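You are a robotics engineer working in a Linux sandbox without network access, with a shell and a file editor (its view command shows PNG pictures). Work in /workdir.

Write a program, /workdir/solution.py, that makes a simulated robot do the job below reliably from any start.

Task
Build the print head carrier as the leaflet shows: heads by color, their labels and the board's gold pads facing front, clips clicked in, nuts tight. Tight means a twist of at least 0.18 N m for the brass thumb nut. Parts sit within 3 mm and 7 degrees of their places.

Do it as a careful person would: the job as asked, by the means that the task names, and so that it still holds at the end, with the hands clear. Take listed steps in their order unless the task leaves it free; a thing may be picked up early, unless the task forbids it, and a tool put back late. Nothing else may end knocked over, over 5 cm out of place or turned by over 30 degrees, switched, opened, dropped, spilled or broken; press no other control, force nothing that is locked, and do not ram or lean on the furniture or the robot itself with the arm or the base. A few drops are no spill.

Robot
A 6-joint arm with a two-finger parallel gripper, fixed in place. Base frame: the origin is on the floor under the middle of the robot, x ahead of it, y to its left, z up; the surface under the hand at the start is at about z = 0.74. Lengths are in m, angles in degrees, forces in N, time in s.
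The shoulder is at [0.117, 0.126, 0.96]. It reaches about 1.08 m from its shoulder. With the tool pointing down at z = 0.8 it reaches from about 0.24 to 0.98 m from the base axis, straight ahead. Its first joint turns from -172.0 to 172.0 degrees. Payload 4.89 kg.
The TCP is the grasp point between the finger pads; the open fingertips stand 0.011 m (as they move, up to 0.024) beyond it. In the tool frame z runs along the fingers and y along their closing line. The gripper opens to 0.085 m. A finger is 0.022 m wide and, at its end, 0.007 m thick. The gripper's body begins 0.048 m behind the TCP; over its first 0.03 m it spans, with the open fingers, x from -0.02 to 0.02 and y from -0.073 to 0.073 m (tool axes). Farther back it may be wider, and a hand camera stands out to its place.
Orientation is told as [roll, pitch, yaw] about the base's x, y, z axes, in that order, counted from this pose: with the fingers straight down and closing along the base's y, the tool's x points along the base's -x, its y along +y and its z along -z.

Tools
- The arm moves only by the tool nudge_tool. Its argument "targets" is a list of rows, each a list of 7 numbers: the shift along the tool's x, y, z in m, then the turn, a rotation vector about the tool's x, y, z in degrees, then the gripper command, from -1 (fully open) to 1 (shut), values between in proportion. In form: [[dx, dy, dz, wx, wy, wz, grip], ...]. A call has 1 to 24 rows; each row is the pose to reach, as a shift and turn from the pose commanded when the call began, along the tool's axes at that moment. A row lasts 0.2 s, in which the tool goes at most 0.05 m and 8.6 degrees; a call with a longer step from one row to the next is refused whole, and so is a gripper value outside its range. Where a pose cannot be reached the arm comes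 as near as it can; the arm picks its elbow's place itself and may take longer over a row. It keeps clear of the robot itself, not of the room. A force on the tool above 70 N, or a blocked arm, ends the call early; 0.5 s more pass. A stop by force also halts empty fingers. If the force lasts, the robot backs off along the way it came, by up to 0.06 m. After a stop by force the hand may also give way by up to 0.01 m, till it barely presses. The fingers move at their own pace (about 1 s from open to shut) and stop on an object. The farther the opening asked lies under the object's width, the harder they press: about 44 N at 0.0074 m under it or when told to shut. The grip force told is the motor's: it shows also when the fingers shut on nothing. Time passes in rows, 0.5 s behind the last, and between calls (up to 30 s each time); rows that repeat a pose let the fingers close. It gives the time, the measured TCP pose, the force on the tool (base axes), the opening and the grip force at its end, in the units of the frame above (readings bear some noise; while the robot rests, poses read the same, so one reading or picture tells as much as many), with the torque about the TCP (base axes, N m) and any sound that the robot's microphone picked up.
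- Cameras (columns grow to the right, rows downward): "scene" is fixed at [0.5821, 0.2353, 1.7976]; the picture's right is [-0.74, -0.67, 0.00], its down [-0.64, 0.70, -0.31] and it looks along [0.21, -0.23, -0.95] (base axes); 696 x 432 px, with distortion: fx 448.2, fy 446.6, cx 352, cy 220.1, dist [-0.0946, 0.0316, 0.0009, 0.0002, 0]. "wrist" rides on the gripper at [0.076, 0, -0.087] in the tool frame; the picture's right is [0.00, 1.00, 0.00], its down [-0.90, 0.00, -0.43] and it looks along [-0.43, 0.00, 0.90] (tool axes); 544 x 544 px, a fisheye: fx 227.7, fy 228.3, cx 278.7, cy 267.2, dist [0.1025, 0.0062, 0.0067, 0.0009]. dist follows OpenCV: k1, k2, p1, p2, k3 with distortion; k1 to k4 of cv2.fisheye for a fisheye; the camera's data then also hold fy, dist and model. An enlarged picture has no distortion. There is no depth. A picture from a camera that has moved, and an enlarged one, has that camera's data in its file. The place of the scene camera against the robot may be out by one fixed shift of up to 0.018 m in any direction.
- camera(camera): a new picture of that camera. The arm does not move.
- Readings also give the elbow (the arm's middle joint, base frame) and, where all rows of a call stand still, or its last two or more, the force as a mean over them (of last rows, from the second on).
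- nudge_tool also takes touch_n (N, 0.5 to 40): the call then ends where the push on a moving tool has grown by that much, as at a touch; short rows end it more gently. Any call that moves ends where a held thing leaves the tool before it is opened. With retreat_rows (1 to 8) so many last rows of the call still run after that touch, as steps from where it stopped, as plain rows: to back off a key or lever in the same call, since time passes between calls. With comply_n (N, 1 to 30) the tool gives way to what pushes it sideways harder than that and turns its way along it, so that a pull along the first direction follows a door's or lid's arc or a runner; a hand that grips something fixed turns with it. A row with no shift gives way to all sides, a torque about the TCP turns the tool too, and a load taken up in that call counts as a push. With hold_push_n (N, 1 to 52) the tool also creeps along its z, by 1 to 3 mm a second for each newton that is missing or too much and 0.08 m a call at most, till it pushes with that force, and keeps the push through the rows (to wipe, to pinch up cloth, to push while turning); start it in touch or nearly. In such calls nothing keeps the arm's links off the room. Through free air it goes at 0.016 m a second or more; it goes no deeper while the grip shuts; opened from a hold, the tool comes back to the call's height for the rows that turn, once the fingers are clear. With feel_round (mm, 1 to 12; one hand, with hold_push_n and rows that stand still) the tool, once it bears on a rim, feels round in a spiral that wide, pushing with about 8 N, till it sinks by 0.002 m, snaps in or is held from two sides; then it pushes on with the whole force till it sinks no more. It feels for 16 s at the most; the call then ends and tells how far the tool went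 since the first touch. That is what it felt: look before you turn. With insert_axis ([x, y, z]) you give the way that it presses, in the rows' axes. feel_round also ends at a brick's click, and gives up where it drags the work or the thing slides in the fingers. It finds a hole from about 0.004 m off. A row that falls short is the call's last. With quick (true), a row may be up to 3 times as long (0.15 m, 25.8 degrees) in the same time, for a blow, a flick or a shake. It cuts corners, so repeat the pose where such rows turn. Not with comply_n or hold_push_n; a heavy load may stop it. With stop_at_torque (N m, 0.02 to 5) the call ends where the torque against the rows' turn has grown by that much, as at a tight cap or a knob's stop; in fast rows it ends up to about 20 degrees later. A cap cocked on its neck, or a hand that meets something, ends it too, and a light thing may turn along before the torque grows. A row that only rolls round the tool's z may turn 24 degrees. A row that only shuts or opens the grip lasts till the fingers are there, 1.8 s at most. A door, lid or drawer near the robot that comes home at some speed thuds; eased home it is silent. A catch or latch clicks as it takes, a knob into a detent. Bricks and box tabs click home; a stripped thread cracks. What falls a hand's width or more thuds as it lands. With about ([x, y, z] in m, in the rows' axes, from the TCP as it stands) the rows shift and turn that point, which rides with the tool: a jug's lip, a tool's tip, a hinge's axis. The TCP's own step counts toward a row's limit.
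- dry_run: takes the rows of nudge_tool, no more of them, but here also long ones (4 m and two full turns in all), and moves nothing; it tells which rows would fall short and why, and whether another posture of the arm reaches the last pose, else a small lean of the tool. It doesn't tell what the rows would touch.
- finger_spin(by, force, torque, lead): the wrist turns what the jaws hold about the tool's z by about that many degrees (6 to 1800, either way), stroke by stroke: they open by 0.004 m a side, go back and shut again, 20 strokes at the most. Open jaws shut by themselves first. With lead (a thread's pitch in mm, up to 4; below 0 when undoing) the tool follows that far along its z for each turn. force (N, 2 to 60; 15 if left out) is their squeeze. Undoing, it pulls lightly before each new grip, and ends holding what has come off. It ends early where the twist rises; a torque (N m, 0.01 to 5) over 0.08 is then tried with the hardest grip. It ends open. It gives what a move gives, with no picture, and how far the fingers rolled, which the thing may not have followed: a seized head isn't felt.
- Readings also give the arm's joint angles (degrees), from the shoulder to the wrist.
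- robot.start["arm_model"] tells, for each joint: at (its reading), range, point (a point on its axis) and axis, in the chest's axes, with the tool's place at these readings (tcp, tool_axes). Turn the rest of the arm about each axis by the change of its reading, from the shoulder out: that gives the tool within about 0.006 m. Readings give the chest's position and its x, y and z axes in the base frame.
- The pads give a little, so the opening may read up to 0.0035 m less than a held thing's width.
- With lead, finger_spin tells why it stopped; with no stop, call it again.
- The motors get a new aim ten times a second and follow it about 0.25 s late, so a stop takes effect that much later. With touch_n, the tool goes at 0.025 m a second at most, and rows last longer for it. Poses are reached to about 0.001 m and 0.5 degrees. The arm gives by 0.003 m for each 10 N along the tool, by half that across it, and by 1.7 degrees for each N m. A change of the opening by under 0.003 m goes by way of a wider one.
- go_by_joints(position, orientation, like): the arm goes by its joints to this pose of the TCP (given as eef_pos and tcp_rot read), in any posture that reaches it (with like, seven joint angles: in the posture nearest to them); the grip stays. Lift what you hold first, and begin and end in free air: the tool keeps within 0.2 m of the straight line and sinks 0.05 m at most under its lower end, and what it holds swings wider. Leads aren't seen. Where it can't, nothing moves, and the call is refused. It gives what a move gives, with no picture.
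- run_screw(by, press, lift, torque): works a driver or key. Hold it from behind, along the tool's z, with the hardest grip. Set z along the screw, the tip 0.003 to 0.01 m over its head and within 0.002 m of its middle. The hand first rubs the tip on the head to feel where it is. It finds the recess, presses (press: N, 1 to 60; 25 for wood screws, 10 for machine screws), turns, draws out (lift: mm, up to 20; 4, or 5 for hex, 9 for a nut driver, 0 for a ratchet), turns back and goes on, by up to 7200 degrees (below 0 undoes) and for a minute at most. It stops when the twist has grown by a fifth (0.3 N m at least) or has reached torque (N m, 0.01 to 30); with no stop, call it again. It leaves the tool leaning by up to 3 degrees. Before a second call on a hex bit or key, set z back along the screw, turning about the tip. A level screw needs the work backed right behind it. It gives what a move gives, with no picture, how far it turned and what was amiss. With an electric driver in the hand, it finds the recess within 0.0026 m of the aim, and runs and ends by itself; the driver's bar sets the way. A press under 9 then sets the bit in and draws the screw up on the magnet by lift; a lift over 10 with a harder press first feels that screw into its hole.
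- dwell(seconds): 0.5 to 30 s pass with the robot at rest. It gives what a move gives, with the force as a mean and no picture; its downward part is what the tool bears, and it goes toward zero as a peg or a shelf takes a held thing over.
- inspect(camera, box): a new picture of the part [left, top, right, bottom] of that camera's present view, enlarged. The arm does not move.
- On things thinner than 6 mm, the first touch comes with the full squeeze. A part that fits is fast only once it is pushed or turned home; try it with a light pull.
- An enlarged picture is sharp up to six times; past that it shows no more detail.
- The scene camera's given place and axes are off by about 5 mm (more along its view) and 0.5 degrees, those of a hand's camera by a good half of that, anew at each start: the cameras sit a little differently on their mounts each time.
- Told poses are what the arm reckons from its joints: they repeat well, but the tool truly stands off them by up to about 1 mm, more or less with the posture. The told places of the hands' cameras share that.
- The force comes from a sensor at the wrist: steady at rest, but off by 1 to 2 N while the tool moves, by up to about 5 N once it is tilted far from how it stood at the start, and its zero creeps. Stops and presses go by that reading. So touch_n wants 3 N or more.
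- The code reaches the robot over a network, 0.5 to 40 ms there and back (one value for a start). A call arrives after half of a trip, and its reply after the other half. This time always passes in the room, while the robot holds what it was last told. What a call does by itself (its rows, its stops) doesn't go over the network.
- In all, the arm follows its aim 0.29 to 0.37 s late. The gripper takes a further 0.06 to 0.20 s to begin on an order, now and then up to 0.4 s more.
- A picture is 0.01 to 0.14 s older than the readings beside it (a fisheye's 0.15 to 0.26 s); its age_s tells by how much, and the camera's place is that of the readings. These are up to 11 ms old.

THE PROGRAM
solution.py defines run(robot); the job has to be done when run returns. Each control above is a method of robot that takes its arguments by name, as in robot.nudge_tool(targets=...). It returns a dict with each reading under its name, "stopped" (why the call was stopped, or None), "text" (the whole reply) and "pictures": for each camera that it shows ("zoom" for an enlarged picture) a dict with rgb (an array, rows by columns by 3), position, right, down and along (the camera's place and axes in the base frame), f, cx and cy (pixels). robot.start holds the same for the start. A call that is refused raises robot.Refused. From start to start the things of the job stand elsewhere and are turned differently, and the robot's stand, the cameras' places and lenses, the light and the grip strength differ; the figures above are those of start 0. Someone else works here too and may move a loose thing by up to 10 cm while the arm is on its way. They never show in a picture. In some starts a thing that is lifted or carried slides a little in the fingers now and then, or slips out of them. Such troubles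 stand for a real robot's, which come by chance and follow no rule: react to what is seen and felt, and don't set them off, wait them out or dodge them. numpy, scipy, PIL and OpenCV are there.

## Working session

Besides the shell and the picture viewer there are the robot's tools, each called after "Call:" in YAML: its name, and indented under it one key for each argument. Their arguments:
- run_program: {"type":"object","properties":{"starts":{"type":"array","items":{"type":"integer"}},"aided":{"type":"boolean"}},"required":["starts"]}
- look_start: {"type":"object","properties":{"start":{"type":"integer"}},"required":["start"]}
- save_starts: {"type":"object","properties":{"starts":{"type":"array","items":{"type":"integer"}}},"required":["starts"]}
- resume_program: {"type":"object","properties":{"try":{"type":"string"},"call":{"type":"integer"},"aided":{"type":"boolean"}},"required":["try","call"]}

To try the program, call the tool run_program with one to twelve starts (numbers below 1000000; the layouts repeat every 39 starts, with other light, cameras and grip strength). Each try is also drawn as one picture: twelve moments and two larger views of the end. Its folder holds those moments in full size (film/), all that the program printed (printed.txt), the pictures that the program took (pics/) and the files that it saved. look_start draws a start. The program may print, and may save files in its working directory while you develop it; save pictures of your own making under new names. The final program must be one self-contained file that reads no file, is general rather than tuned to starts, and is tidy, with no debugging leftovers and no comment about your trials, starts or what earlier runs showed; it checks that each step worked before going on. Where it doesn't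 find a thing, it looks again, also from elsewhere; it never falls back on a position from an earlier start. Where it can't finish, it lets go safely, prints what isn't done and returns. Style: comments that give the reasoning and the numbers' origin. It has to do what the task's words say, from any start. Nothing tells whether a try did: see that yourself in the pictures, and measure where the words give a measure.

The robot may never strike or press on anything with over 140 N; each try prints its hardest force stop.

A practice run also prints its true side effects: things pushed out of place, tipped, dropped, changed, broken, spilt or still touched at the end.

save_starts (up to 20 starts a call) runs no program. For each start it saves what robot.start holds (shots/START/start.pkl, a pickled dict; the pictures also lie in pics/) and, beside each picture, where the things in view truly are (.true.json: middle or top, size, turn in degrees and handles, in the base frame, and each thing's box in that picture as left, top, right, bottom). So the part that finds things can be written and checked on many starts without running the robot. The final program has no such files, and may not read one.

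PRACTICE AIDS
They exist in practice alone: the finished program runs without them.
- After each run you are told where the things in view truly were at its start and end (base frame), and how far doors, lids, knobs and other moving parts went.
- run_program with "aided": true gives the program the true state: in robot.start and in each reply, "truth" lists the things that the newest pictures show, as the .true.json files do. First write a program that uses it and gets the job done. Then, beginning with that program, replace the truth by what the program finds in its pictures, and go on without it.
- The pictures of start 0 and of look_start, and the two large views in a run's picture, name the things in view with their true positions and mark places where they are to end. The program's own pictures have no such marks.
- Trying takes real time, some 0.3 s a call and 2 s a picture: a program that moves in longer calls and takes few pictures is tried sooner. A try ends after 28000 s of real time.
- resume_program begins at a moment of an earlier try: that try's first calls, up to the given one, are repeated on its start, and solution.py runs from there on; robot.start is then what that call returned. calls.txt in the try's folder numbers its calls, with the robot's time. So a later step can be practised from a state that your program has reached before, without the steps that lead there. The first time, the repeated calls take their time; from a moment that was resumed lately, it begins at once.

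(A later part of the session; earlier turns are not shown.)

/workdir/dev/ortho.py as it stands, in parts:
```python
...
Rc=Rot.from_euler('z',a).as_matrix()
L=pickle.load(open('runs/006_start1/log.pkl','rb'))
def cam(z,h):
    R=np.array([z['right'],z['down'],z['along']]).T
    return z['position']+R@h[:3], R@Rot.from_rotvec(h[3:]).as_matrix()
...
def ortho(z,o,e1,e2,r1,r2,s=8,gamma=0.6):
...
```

View /workdir/dev/m0.png

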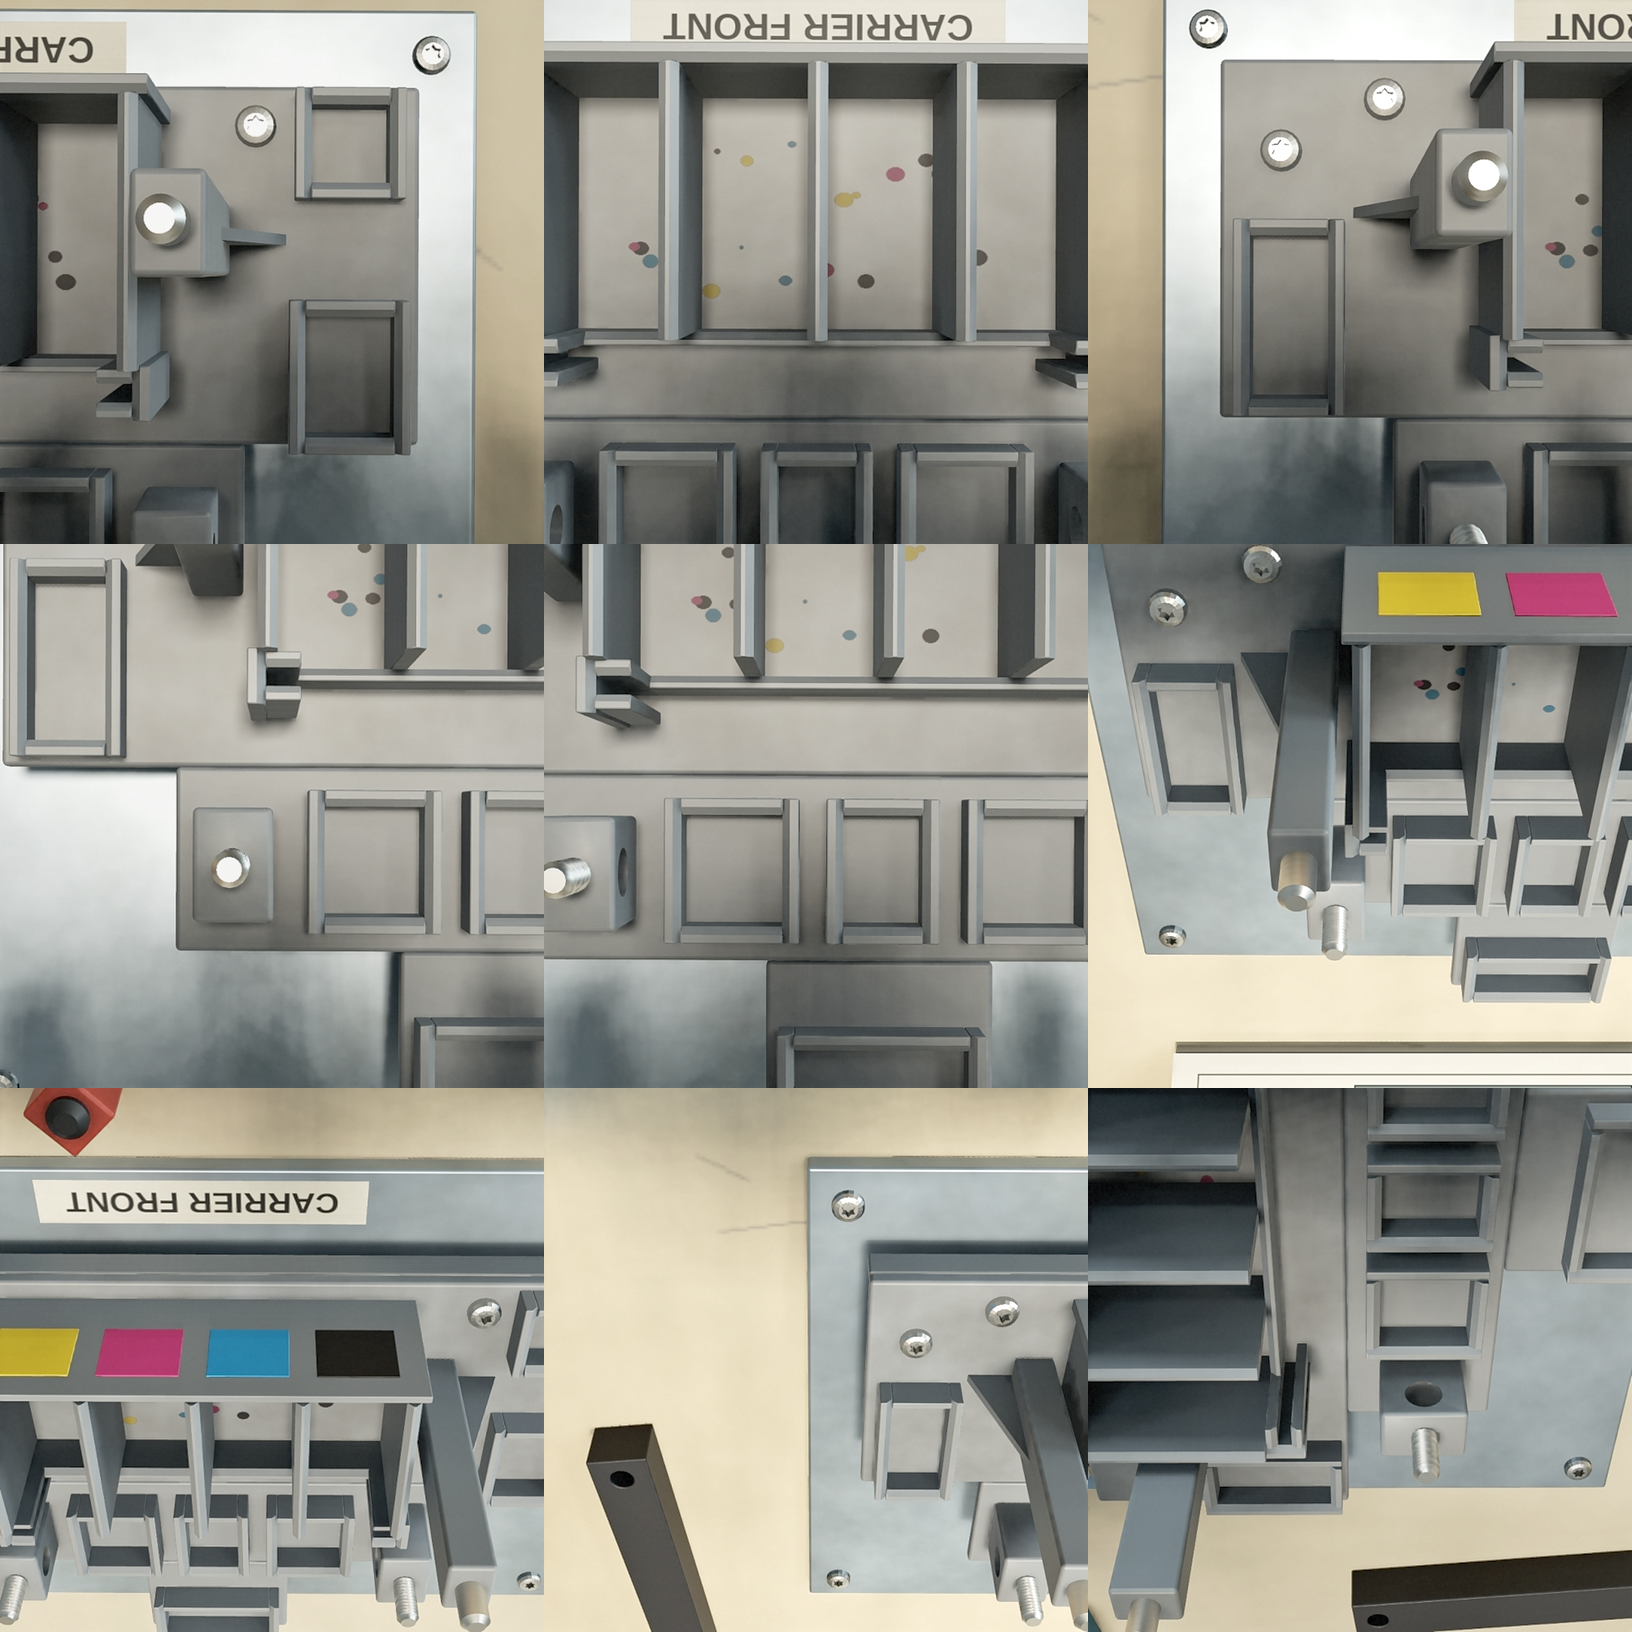

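View /workdir/dev/m1.png

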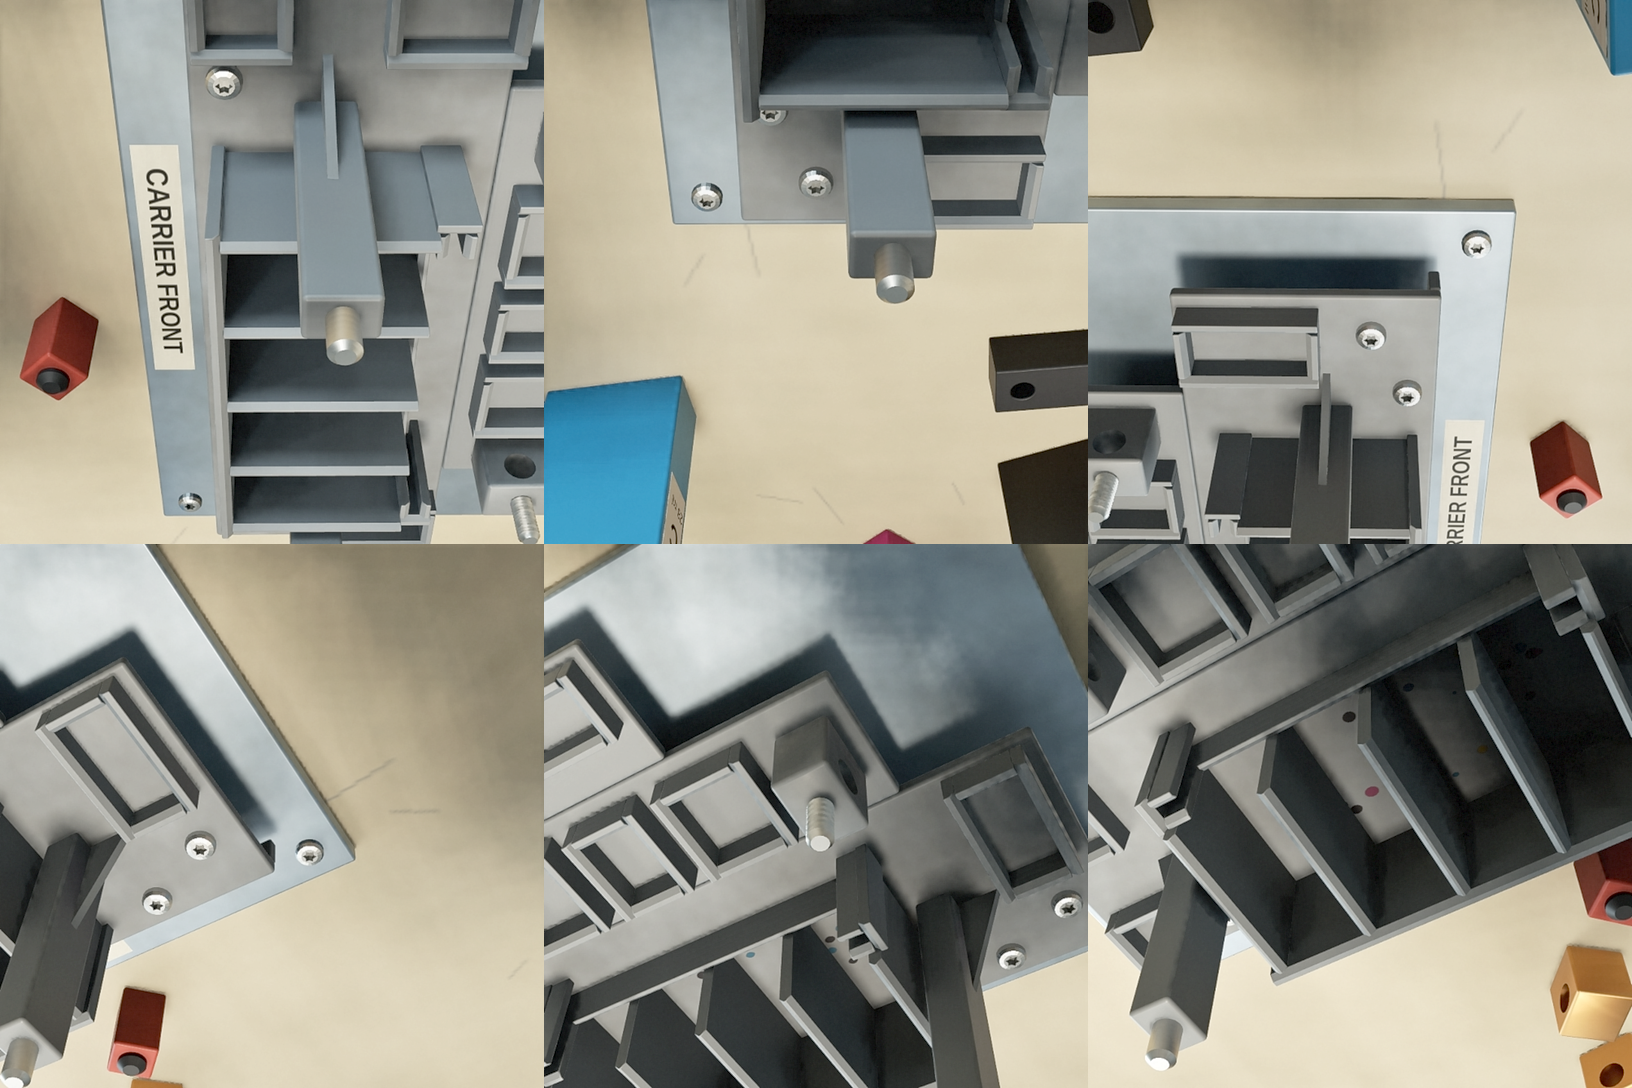

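```bash
cd /workdir; cat > dev/tri.py <<'EOF'
exec(open('dev/ortho.py').read())
np.set_printoptions(precision=1,suppress=True)
def tri(name,obs):
    A=np.zeros((3,3));b=np.zeros(3);rs=[]
    for i,u,v in obs:
        z=L[i]['pic'];cc,R=cam(z,h)
        d=R@np.array([(u%544-z['cx'])/z['f'],(v%544-z['cy'])/z['f'],1]);d/=np.linalg.norm(d)
        M=np.eye(3)-np.outer(d,d);A+=M;b+=M@cc;rs.append((M,cc))
    P=np.linalg.solve(A,b)
    print(name,Rc.T@(P-c)*1000,np.array([np.linalg.norm(M@(P-cc))*1000 for M,cc in rs]))
tri('deck FR',[(2,1222,61),(7,870,1283),(11,1440,294)])
tri('deck BR',[(2,1221,417),(3,4,765),(11,1171,293)])
tri('plate FR',[(7,809,1170),(11,1515,212),(14,355,858)])
tri('clamp FR top',[(2,1234,220),(3,10,559),(7,879,1398),(11,1318,326)])
tri('clamp BL top',[(2,1337,414),(3,118,757),(7,951,1496)])
tri('deck2 BR',[(3,177,948),(15,827,673)])
tri('bearR pocket',[(3,308,792),(6,1401,832),(2,1526,452)])
tri('bearR pocket B',[(3,308,933),(6,1400,913)])
tri('block R top',[(3,193,921),(6,1309,937)])
tri('anchor pocket',[(3,415,1025),(6,1467,957)])
tri('anchor pocket L',[(4,985,1035),(6,1611,957)])
tri('front wall top R',[(2,1494,43),(6,1342,634)])
tri('front wall top L',[(0,148,74),(5,432,1397),(8,206,238)])
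tri('divider back top',[(1,818,341),(4,888,657),(5,202,1530)])
tri('guide R back outer',[(2,1490,390),(3,248,704),(4,577,712)])
tri('guide L back outer',[(0,152,419),(8,483,226)])
tri('post R top',[(2,1436,129),(6,1268,835),(10,932,232)])
tri('post R top2',[(2,1436,236),(6,1272,888),(10,932,276)])
tri('yellow patch',[(6,1378,573),(6,1378,573)][:1]+[(5,0,0)][:0]+[(6,1378,573.1)][:0]+[]) if 0 else 0
tri('magenta patch',[(6,1505,573),(5,104,1329)])
tri('magenta patch top',[(6,1513,616),(5,96,1376)])
tri('label',[(5,369,1181),(8,130,145),(0,126,21)])
tri('rib',[(2,1354,211),(6,1241,654),(7,968,1375)])
EOF
python3 dev/tri.py
```

```text
deck FR [100.  -62.5  25. ] [0.9 0.1 1. ]
deck BR [99.8  7.1 25.2] [1.2 0.1 1.3]
plate FR [114.8 -83.3   8.4] [0.1 0.2 0.3]
clamp FR top [ 96.4 -31.4  32.8] [1.4 0.3 0.8 1.4]
clamp BL top [76.1  6.1 32.2] [1.  0.3 1.1]
deck2 BR [65.8 42.6 26.5] [0.3 0.3]
bearR pocket [39.8 13.1 30.4] [1.  1.6 1.4]
bearR pocket B [39.  38.8 33.1] [1.3 1.3]
block R top [60.8 35.4 44.8] [0.1 0.1]
anchor pocket [19.5 56.1 33. ] [0.5 0.5]
anchor pocket L [-19.9  55.7  33.1] [0.2 0.2]
front wall top R [ 51.1 -57.7  57.5] [0.1 0.1]
front wall top L [-51.2 -58.5  59.7] [0.9 0.2 0.8]
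divider back top [  0.2 -10.6  57.3] [1.2 1.1 0.3]
guide R back outer [51.2 -1.6 58.1] [0.5 0.3 0.7]
guide L back outer [-51.9  -2.5  57.5] [0.6 0.6]
post R top [ 61.8 -33.1  83.6] [6.6 1.9 7.3]
post R top2 [ 63.  -25.9  89.2] [1.  0.3 0.8]
magenta patch [ 21.2 -60.9  40.1] [0.2 0.2]
magenta patch top [ 21.1 -59.9  54.8] [0. 0.]
label [-39.6 -80.5   7.8] [0.5 0.8 0.9]
rib [ 73.9 -32.6  24. ] [0.3 0.6 0.5]
```

```bash
cd /workdir; cat > dev/cfit.py <<'EOF'
import pickle,numpy as np,cv2,sys
from scipy.optimize import least_squares
from scipy.spatial.transform import Rotation as Rot
from scipy.ndimage import gaussian_filter1d
np.set_printoptions(precision=2,suppress=True,linewidth=200)
L=[l for l in pickle.load(open('runs/006_start1/log.pkl','rb')) if l['tag'] in('top','side')]+pickle.load(open('runs/004_start1/log.pkl','rb'))
for l in L: l['im']=cv2.GaussianBlur(np.sqrt(l['pic']['rgb'].astype(np.float32)+4)*16,(0,0),0.6)
P0=dict(px=115,py=84,pz=8,dx=100,dy0=-63,dy1=7,dz=26,d2x=66,d2y=43,d3x=22,d3y=76,wz=33,
 bx=27.3,by=25,bw=12.3,bd=13.3,fw=10.3,kx=54,ky=25,kw=7,kd=10,kz=45,
 ax=0,ay=65,aw=19.3,ad=9.3,cx=87,cy=-12,cw=10.3,cd=18.3,sx=-87,sy=-52,sw=10.3,ex=-87,ey=-6,ew=11.3,ed=14.3,
 hx=51.2,hy0=-59,hz=58,ox=58,oy=-33,ow=6,od=7,oz=90,qx=11.8,qw=8.5,qz0=40,qz1=53,lx=39.6,ly0=-80.5,ly1=-66,gx=51.5,gy0=-11,gy1=-2,gz=58,sz=48,sy1=-10)
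def rect(x0,x1,y0,y1,z): return [((x0,y0,z),(x1,y0,z)),((x1,y0,z),(x1,y1,z)),((x1,y1,z),(x0,y1,z)),((x0,y1,z),(x0,y0,z))]
def model(p):
    g=type('o',(),p); B=[];S=[];K=[]
    def add(k,s): S.extend(s);K.extend([k]*len(s))
    def box(k,x0,x1,y0,y1,z0,z1,vert=False):
        B.append((x0,x1,y0,y1,z0,z1)); add(k,rect(x0,x1,y0,y1,z1))
        if vert: add(k,[((x,y,z0),(x,y,z1)) for x in(x0,x1) for y in(y0,y1)])
    box(0,-g.px,g.px,-g.py,g.py,0,g.pz); add(0,rect(-g.px,g.px,-g.py,g.py,0))
    box(0,-g.dx,g.dx,g.dy0,g.dy1,g.dz-4,g.dz)
    box(0,-g.d2x,g.d2x,g.dy1,g.d2y,g.dz-4,g.dz)
    box(0,-g.d3x,g.d3x,g.d2y,g.d3y,g.dz-4,g.dz)
    for x,y,w,d in [(g.bx,g.by,g.bw,g.bd),(-g.bx,g.by,g.bw,g.bd),(0,g.by,g.fw,g.bd),(g.ax,g.ay,g.aw,g.ad),(g.cx,g.cy,g.cw,g.cd),(g.sx,g.sy,g.sw,g.sw),(g.ex,g.ey,g.ew,g.ed)]:
        box(1,x-w,x+w,y-d,y+d,g.dz,g.wz)
    for s in(1,-1):
        box(1,s*g.kx-g.kw,s*g.kx+g.kw,g.ky-g.kd,g.ky+g.kd,g.dz,g.kz,True)
        box(0,s*g.ox-g.ow,s*g.ox+g.ow,g.oy-g.od,g.oy+g.od,g.dz,g.oz,True)
        box(1,*sorted((s*g.gx,s*(g.gx-2.5))),g.gy0,g.gy1,g.dz,g.gz)
    B.append((-g.hx,g.hx,g.hy0,g.sy1,g.dz,g.hz)); add(0,[((-g.hx,g.hy0,g.hz),(g.hx,g.hy0,g.hz))])
    for k in(-3,-1,1,3):
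        x=k*g.qx;y=g.hy0-0.3
        add(0,[((a,y,b),(c,y,d)) for (a,b,_),(c,d,_) in rect(x-g.qw,x+g.qw,g.qz0,g.qz1,0)])
    add(0,rect(-g.lx,g.lx,g.ly0,g.ly1,g.pz+0.1))
    return np.array(B,float),np.array(S,float),np.array(K)
def cam(l,x):
    z=l['pic'];R=np.array([z['right'],z['down'],z['along']]).T
    c=z['position']+R@x[3:6]/1000; R=R@Rot.from_rotvec(x[6:9],degrees=True).as_matrix()
    Rc=Rot.from_euler('z',x[2],degrees=True).as_matrix()
    return Rc.T@(c*1000-[x[0],x[1],740]),Rc.T@R
def proj(l,c,R,P):
    z=l['pic'];v=(P-c)@R
    return z['f']*v[...,:2]/v[...,2:]+[z['cx'],z['cy']]
def hidden(c,P,B,m=0.3):
    d=c-P; lo=(B[None,:,0::2]+m-P[:,None])/d[:,None]; hi=(B[None,:,1::2]-m-P[:,None])/d[:,None]
    t0=np.minimum(lo,hi).max(2);t1=np.maximum(lo,hi).min(2)
    return ((t0<t1)&(t1>0)&(t0<1)).any(1)
def pieces(S,step=5):
    I=[];T=[]
    for i,(a,b) in enumerate(S):
        ln=np.linalg.norm(b-a);n=max(1,int(round((ln-2)/step)))
        for k in range(n): I.append(i);T.append(((1+(ln-2)*k/n)/ln,(1+(ln-2)*(k+1)/n)/ln))
    return np.array(I),np.array(T)
def ends(S,I,T): return S[I,0][:,None]+T[...,None]*(S[I,1]-S[I,0])[:,None]
def measure(l,uv,rad):
    d=uv[:,1]-uv[:,0];ln=np.linalg.norm(d,axis=1);n=np.c_[-d[:,1],d[:,0]]/ln[:,None]
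    o=np.arange(-rad-2,rad+2.01,0.5);t=np.linspace(0,1,8)
    m=(uv[:,0,None,None]+t[None,:,None,None]*d[:,None,None]+o[None,None,:,None]*n[:,None,None]).astype(np.float32)
    s=cv2.remap(l['im'],m[...,0].reshape(-1,len(o)),m[...,1].reshape(-1,len(o)),cv2.INTER_LINEAR,borderMode=cv2.BORDER_REPLICATE).reshape(len(uv),8,len(o),3).mean(1)
    g=np.linalg.norm(gaussian_filter1d(s,1.0,axis=1,order=1),axis=2)*2
    pk=np.zeros_like(g);pk[:,1:-1]=(g[:,1:-1]>=g[:,:-2])&(g[:,1:-1]>g[:,2:])
    sc=pk*np.minimum(g,12+0.1*g)*np.exp(-(o/rad)**2)*(abs(o)<=rad);k=np.clip(sc.argmax(1),1,len(o)-2);r=np.arange(len(uv))
    a,b,c=g[r,k-1],g[r,k],g[r,k+1];off=o[k]+0.25*(a-c)/np.minimum(a-2*b+c,-1e-6)
    return uv.mean(1)+off[:,None]*n,n,(sc.max(1)>0)*(b>2.5)*np.minimum(b/10,1)
keys=list(P0)
def run(p,x,V,stages):
  for rad,kmax in stages:
    B,S,K=model(p);I,T=pieces(S);E=ends(S,I,T);obs=[]
    for l,v in zip(L,V):
        c,R=cam(l,x);c=c+v;uv=proj(l,c,R,E)
        ok=~hidden(c,E[:,0],B)&~hidden(c,E[:,1],B)&((uv>6)&(uv<538)).all((1,2))&(np.linalg.norm(uv[:,1]-uv[:,0],axis=1)>3)&(K[I]<=kmax)
        sc=l['pic']['f']/np.linalg.norm(c-[0,0,25])
        q,n,w=measure(l,uv[ok],max(1.5,rad*sc));obs.append((np.where(ok)[0],q,n,w/sc))
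    pv=np.array([p[k] for k in keys],float)
    def res(y,detail=False):
        S=model(dict(zip(keys,y[9:9+len(keys)])))[1];M=ends(S,I,T).mean(1);r=[];Vv=y[9+len(keys):].reshape(-1,3)
        for l,v,(i,q,n,w) in zip(L,Vv,obs):
            c,R=cam(l,y);r.append(((proj(l,c+v,R,M[i])-q)*n).sum(1)*w)
        return np.r_[np.concatenate(r),(y[9:9+len(keys)]-pv)*0.02,Vv.ravel()*0.7]
    y=np.r_[x,pv,V.ravel()]
    r0=res(y);J=np.array([(res(y+1e-3*e)-r0)/1e-3 for e in np.eye(len(y))]).T
    d=np.zeros(len(y))
    for it in range(10):
        r=r0+J@d;w=1/(1+(r/(0.25*rad))**2);w[-len(keys)-V.size:]=1
        d=-np.linalg.solve((J.T*w)@J,(J.T*w)@r0)
    y=y+d;x=y[:9];p=dict(zip(keys,y[9:9+len(keys)]));V=y[9+len(keys):].reshape(-1,3)
    print(rad,x,np.median(abs(r)),V.std(0))
  return p,x,V
def draw(i,p,x,V):
    l=L[i];B,S,K=model(p);I,T=pieces(S,2);E=ends(S,I,T);c,R=cam(l,x);c=c+V[i];uv=proj(l,c,R,E.mean(1))
    im=cv2.resize((255*(l['pic']['rgb']/255.)**0.65).astype(np.uint8),None,fx=1.5,fy=1.5,interpolation=cv2.INTER_CUBIC)
    for u in uv[~hidden(c,E.mean(1),B)]: cv2.circle(im,tuple(int(a) for a in np.round(((u+0.5)*1.5-0.5)*8)),8,(255,0,0),-1,cv2.LINE_AA,3)
    return im[...,::-1]
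if __name__=='__main__':
    x=np.array([809.04,115.29,-90.23,-0.41,-0.84,-0.13,-0.06,0,0.08]);V=np.zeros((len(L),3))
    p,x,V=run(P0,x,V,[(3,0),(2,0),(2,0),(1.5,1),(1.5,1),(1,1),(1,1),(0.7,1)])
    print({k:round(float(v),2) for k,v in p.items()});print(V.T)
    pickle.dump((p,x,V),open('dev/cfit.pkl','wb'))
    cv2.imwrite('dev/m.png',np.vstack([np.hstack([draw(i,p,x,V) for i in r]) for r in([0,3],[5,17])]))
EOF
time python3 dev/cfit.py
```

```text
3 [808.97 115.33 -90.12  -0.48  -1.22   1.52   0.06   0.05  -0.02] 0.225743793349441 [0.28 0.36 0.61]
2 [808.86 115.32 -90.04  -0.73  -1.42   1.69   0.04   0.11  -0.07] 0.17812186538519412 [0.27 0.36 0.64]
2 [808.87 115.32 -90.08  -0.7   -1.52   1.63   0.02   0.1   -0.05] 0.16848986572040425 [0.27 0.38 0.72]
1.5 [808.92 115.32 -90.09  -0.7   -1.6    1.49  -0.     0.1   -0.02] 0.17615752199067647 [0.25 0.39 0.69]
1.5 [808.95 115.34 -90.11  -0.61  -1.64   1.57  -0.01   0.08  -0.  ] 0.16765222674766667 [0.25 0.39 0.61]
1 [808.94 115.36 -90.1   -0.63  -1.69   1.53  -0.     0.08  -0.01] 0.13970829610854116 [0.26 0.38 0.47]
1 [808.97 115.36 -90.11  -0.58  -1.72   1.51   0.     0.07  -0.01] 0.13392268048001654 [0.27 0.38 0.44]
0.7 [809.   115.35 -90.1   -0.6   -1.73   1.59   0.01   0.08  -0.02] 0.12199938416347285 [0.26 0.37 0.36]
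{'px': 114.64, 'py': 83.53, 'pz': 7.12, 'dx': 100.07, 'dy0': -64.08, 'dy1': 6.25, 'dz': 24.56, 'd2x': 66.13, 'd2y': 42.15, 'd3x': 21.97, 'd3y': 75.86, 'wz': 33.48, 'bx': 28.08, 'by': 24.62, 'bw': 12.42, 'bd': 12.57, 'fw': 10.44, 'kx': 54.02, 'ky': 23.88, 'kw': 6.86, 'kd': 9.84, 'kz': 45.09, 'ax': 0.21, 'ay': 65.06, 'aw': 19.34, 'ad': 8.81, 'cx': 86.92, 'cy': -12.25, 'cw': 9.48, 'cd': 18.58, 'sx': -85.88, 'sy': -52.1, 'sw': 10.35, 'ex': -86.63, 'ey': -7.1, 'ew': 12.05, 'ed': 13.71, 'hx': 51.2, 'hy0': -58.06, 'hz': 56.03, 'ox': 58.03, 'oy': -34.15, 'ow': 4.74, 'od': 6.86, 'oz': 89.29, 'qx': 12.18, 'qw': 9.21, 'qz0': 34.89, 'qz1': 50.94, 'lx': 40.05, 'ly0': -81.28, 'ly1': -64.3, 'gx': 51.55, 'gy0': -12.13, 'gy1': -3.39, 'gz': 56.22, 'sz': 48.0, 'sy1': -10.0}
[[-0.12  0.1   0.12  0.06 -0.02 -0.15  0.23 -0.51  0.66 -0.01  0.19 -0.37 -0.18 -0.57 -0.13  0.07  0.28 -0.09  0.1   0.05  0.3   0.03 -0.   -0.24  0.3  -0.08]
 [-0.87 -0.34 -0.98  0.01  0.37  0.    0.75  0.46 -0.19  0.2  -0.19  0.02 -0.04  0.17 -0.16 -0.15  0.62 -0.11  0.19 -0.25  0.03  0.22  0.21 -0.08 -0.05  0.17]
 [ 0.81  0.26  0.36  0.28 -0.34  0.05 -0.28  0.01 -0.86  0.17 -0.19  0.34 -0.06  0.1   0.23 -0.01  0.68 -0.2   0.18  0.29  0.12  0.12  0.48 -0.49 -0.44 -0.05]]
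real	0m5.468s
user	0m6.651s
sys	0m0.281s
```

View /workdir/dev/m.png

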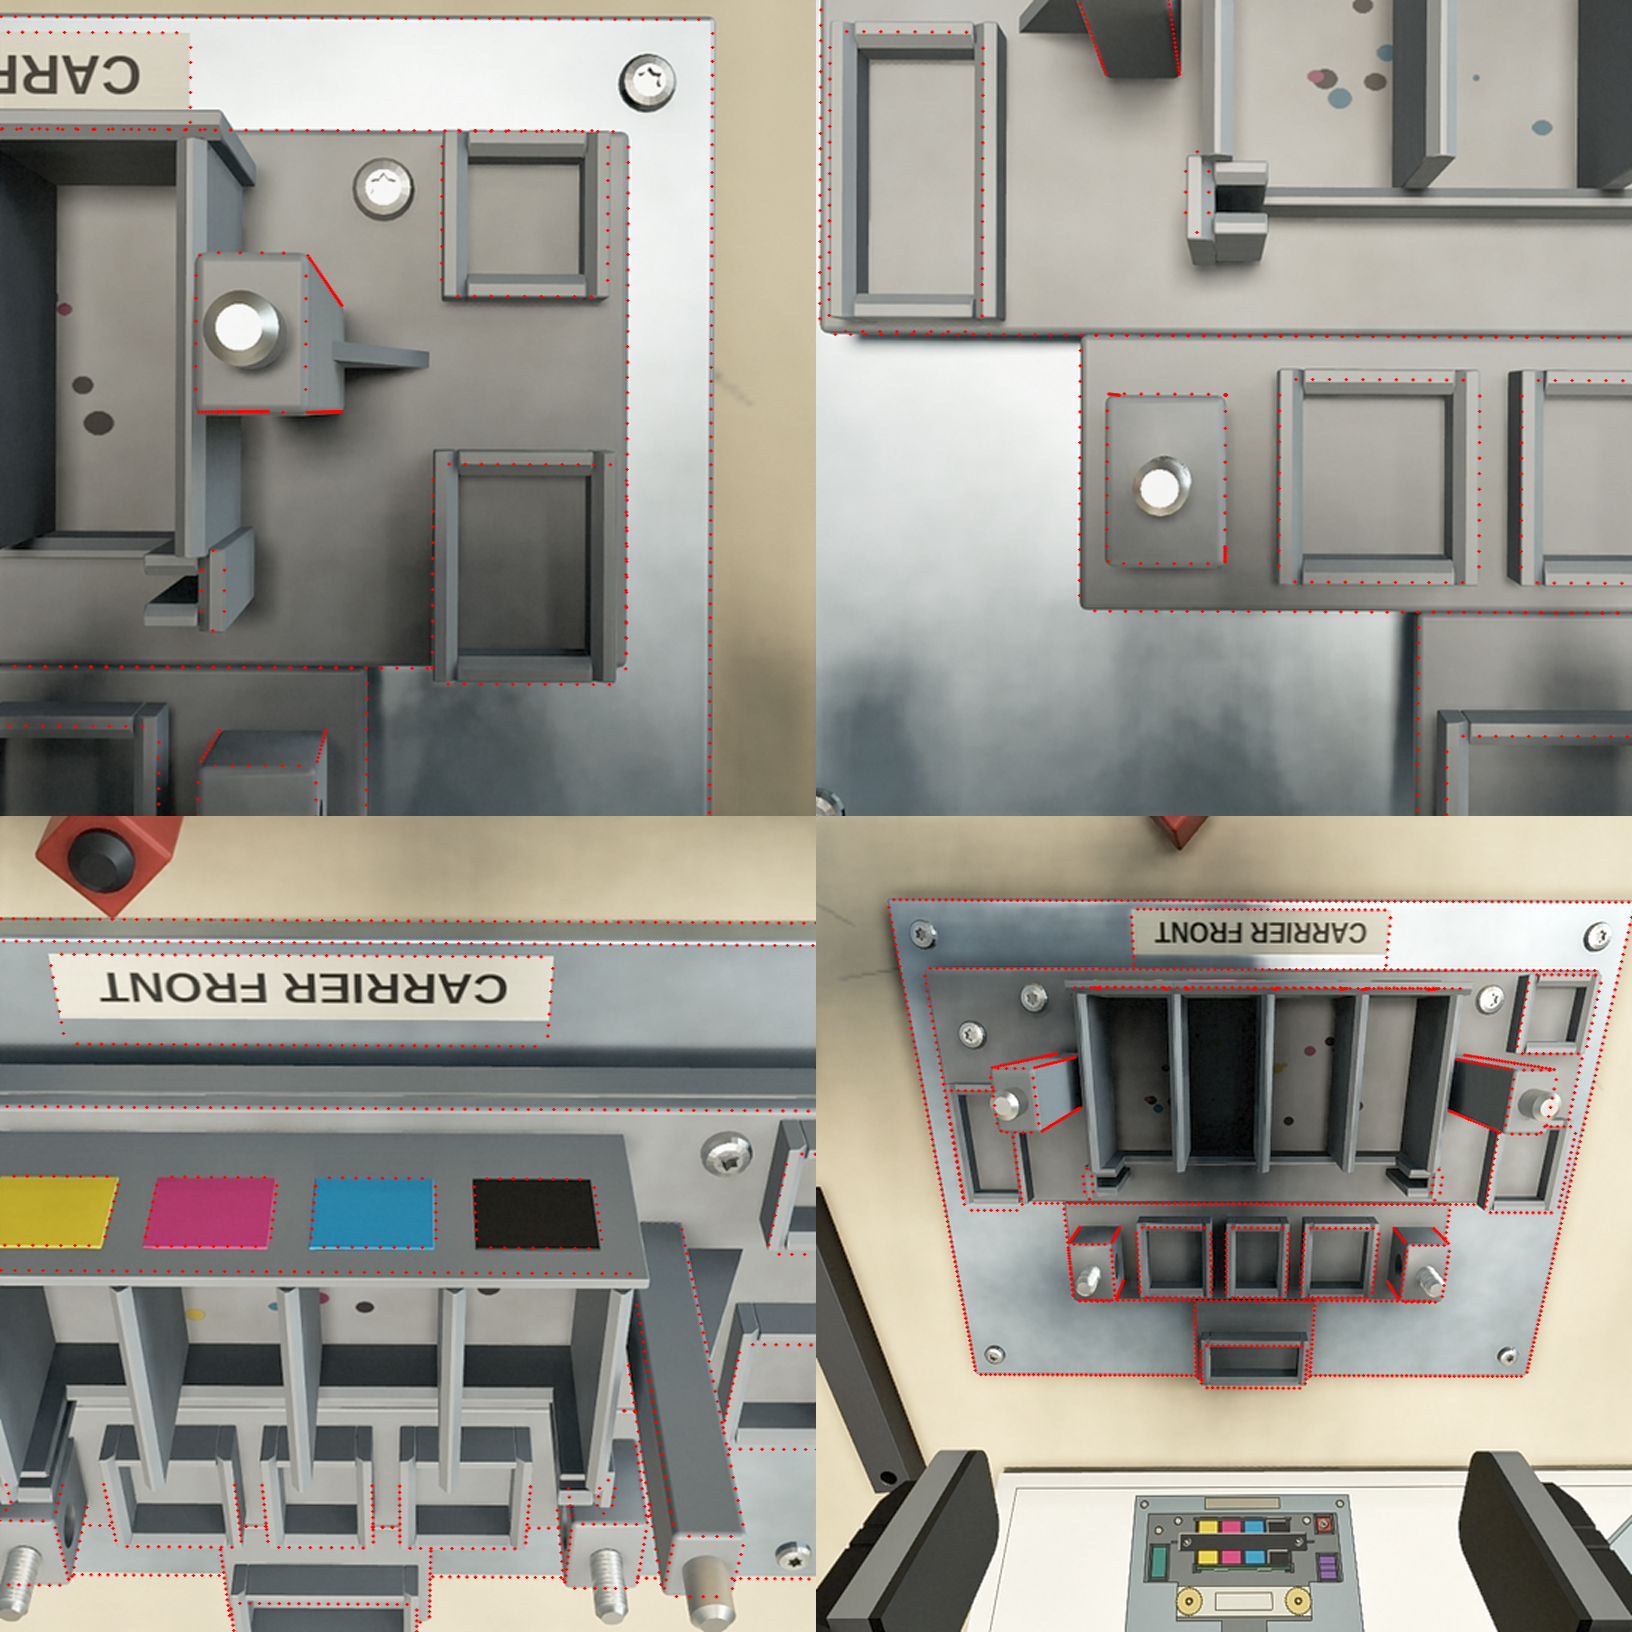

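```bash
cd /workdir; cat > dev/cfit2.py <<'EOF'
import sys; sys.path.insert(0,'dev')
import cfit; from cfit import *
p,x,V=pickle.load(open('dev/cfit.pkl','rb'))
P1=dict(px=114.7,py=83.7,pz=7.2,dx=100,dy0=-64,dy1=6.1,dz=24.8,d2x=66,d2y=42,d3x=22,d3y=76,wz=33,e=0.4,t=3,c=1.6,cz=1.8,
 bx=28,by=24,kx=54,ky=24,kw=7,kd=10,kz=45,ax=0,ay=64.5,cx=87.8,cy=-12,sx=-86,sy=-52,ex=-86,ey=-8,
 hp=24,hy=-34,he=0.4,ht=3,hz=57.5,ox=58,oy=-34,ow=5,od=7,oz=89.2,qx=12,qw=9,qz0=35,qz1=51,qy=-59.6,lx=40,ly0=-81,ly1=-69,gx=51.5,gy0=-12.3,gy1=-2,gz=57,rz=33,ry=-10)
def model(p):
    g=type('o',(),p); B=[];S=[];K=[]
    def add(k,s): S.extend(s);K.extend([k]*len(s))
    def box(k,x0,x1,y0,y1,z0,z1,vert=False):
        B.append((x0,x1,y0,y1,z0,z1)); add(k,rect(x0,x1,y0,y1,z1))
        if vert: add(k,[((x,y,z0),(x,y,z1)) for x in(x0,x1) for y in(y0,y1)])
    box(0,-g.px,g.px,-g.py,g.py,0,g.pz); add(0,rect(-g.px,g.px,-g.py,g.py,0))
    box(0,-g.dx,g.dx,g.dy0,g.dy1,g.dz-4,g.dz)
    box(0,-g.d2x,g.d2x,g.dy1,g.d2y,g.dz-4,g.dz)
    box(0,-g.d3x,g.d3x,g.d2y,g.d3y,g.dz-4,g.dz)
    for x,y,w,d in [(g.bx,g.by,9,10),(-g.bx,g.by,9,10),(0,g.by,7,10),(g.ax,g.ay,16,6),(g.cx,g.cy,7,15),(g.sx,g.sy,7,7),(g.ex,g.ey,8,11)]:
        w=w+g.e;d=d+g.e
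        for a,z,k in((g.t,g.wz,1),(g.c,g.wz,2),(0,g.wz-g.cz,2),(0,g.dz,1)): add(k,rect(x-w-a,x+w+a,y-d-a,y+d+a,z))
        for a,z in((0,g.wz-g.cz),(g.c,g.wz)):
            for s in(1,-1):
                B.append((*sorted((x+s*(w+a),x+s*(w+g.t))),y-d-g.t,y+d+g.t,g.dz,z))
                B.append((x-w-g.t,x+w+g.t,*sorted((y+s*(d+a),y+s*(d+g.t))),g.dz,z))
    for s in(1,-1):
        box(1,s*g.kx-g.kw,s*g.kx+g.kw,g.ky-g.kd,g.ky+g.kd,g.dz,g.kz,True)
        box(0,s*g.ox-g.ow,s*g.ox+g.ow,g.oy-g.od,g.oy+g.od,g.dz,g.oz,True)
        box(1,*sorted((s*g.gx,s*(g.gx-3))),g.gy0,g.gy1,g.dz,g.gz)
    y0,y1=g.hy-22-g.he,g.hy+22+g.he;X=1.5*g.hp+10+g.he+g.ht
    B.append((-X-2,X+2,y0-g.ht,y0,g.dz,g.hz-1)); add(1,[((-X,y0-g.ht,g.hz),(X,y0-g.ht,g.hz)),((-X,y0,g.hz-g.cz),(X,y0,g.hz-g.cz)),((-X,y0-g.ht,g.dz),(X,y0-g.ht,g.dz))])
    B.append((-X,X,y1,g.ry,g.dz,g.rz-1))
    for k in(-2,-1,0,1,2): B.append((k*g.hp-g.hp/2+10+g.he,k*g.hp+g.hp/2-10-g.he,y0,y1,g.dz,g.hz-g.cz))
    for k in(-1.5,-.5,.5,1.5):
        add(1,rect(k*g.hp-10-g.he,k*g.hp+10+g.he,y0,y1,g.dz))
        add(1,[((k*g.hp+s*(10+g.he),y0,g.hz-g.cz),(k*g.hp+s*(10+g.he),y1,g.hz-g.cz)) for s in(1,-1)])
    for k in(-3,-1,1,3):
        x=k*g.qx;y=g.qy
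        add(0,[((a,y,b),(c,y,d)) for (a,b,_),(c,d,_) in rect(x-g.qw,x+g.qw,g.qz0,g.qz1,0)])
    add(0,rect(-g.lx,g.lx,g.ly0,g.ly1,g.pz+0.1))
    return np.array(B,float),np.array(S,float),np.array(K)
cfit.model=model;cfit.keys=list(P1)
if __name__=='__main__':
    p,x,V=run(P1,x,V,[(1.5,0),(1,0),(1,1),(0.7,1),(0.7,1),(0.6,2),(0.5,2),(0.5,2),(0.4,2)])
    print({k:round(float(v),2) for k,v in p.items()});print(V.T)
    pickle.dump((p,x,V),open('dev/cfit2.pkl','wb'))
    cv2.imwrite('dev/m.png',np.vstack([np.hstack([draw(i,p,x,V) for i in r]) for r in([0,3],[2,9])]))
EOF
time python3 dev/cfit2.py
```

```text
1.5 [808.99 115.29 -90.09  -0.59  -1.79   1.56  -0.01   0.07  -0.05] 0.13788378468461354 [0.22 0.36 0.38]
1 [808.98 115.27 -90.05  -0.71  -1.91   1.61  -0.03   0.1   -0.07] 0.11726097135127725 [0.21 0.35 0.37]
1 [809.01 115.27 -90.03  -0.76  -2.09   2.03  -0.07   0.12  -0.09] 0.13260218298572135 [0.25 0.36 0.37]
0.7 [809.05 115.25 -90.06  -0.67  -1.85   2.14  -0.01   0.09  -0.06] 0.11032436543411228 [0.25 0.37 0.34]
0.7 [809.07 115.24 -90.07  -0.66  -1.76   2.14   0.01   0.09  -0.06] 0.10466153857578003 [0.24 0.37 0.34]
0.6 [809.09 115.25 -90.05  -0.67  -1.71   2.09   0.02   0.09  -0.08] 0.09541228679108915 [0.25 0.37 0.36]
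0.5 [809.11 115.25 -90.06  -0.63  -1.7    2.06   0.03   0.08  -0.08] 0.08900031798904733 [0.25 0.37 0.37]
0.5 [809.12 115.24 -90.03  -0.66  -1.75   2.09   0.02   0.08  -0.11] 0.08691037332447964 [0.25 0.37 0.36]
0.4 [809.12 115.23 -90.02  -0.66  -1.8    2.14   0.02   0.08  -0.12] 0.08157349434145097 [0.25 0.36 0.34]
{'px': 114.36, 'py': 83.41, 'pz': 6.92, 'dx': 99.94, 'dy0': -64.07, 'dy1': 6.12, 'dz': 24.86, 'd2x': 65.93, 'd2y': 41.65, 'd3x': 21.8, 'd3y': 75.57, 'wz': 33.57, 'e': 0.35, 't': 3.03, 'c': 1.39, 'cz': 1.36, 'bx': 27.99, 'by': 23.78, 'kx': 53.88, 'ky': 23.72, 'kw': 6.83, 'kd': 9.83, 'kz': 44.86, 'ax': 0.14, 'ay': 63.54, 'cx': 87.74, 'cy': -12.51, 'sx': -85.72, 'sy': -52.05, 'ex': -85.73, 'ey': -8.21, 'hp': 24.0, 'hy': -34.18, 'he': 0.34, 'ht': 3.02, 'hz': 58.7, 'ox': 57.94, 'oy': -34.25, 'ow': 4.75, 'od': 6.8, 'oz': 88.91, 'qx': 11.98, 'qw': 8.98, 'qz0': 36.79, 'qz1': 53.2, 'qy': -59.84, 'lx': 39.96, 'ly0': -81.18, 'ly1': -69.12, 'gx': 51.48, 'gy0': -12.44, 'gy1': -2.29, 'gz': 56.87, 'rz': 33.0, 'ry': -10.0}
[[ 0.24  0.17  0.07  0.   -0.02  0.05  0.26 -0.72  0.2   0.37 -0.09 -0.46 -0.09 -0.55 -0.1   0.16  0.25 -0.02  0.14 -0.01  0.28  0.12 -0.22 -0.11  0.06  0.01]
 [-0.91 -0.84 -0.71  0.02  0.42  0.2   0.04  0.7  -0.21  0.19  0.03  0.25 -0.03  0.19 -0.03  0.01  0.32 -0.05  0.18 -0.39  0.09  0.35  0.14 -0.02 -0.1   0.16]
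 [ 0.1  -0.07  0.43  0.51 -1.05  0.02  0.21  0.32 -0.35 -0.24  0.24  0.47  0.07  0.21  0.56  0.2  -0.04 -0.04 -0.08  0.05  0.32  0.28  0.06 -0.59 -0.19  0.02]]
real	0m14.048s
user	0m15.488s
sys	0m0.699s
```

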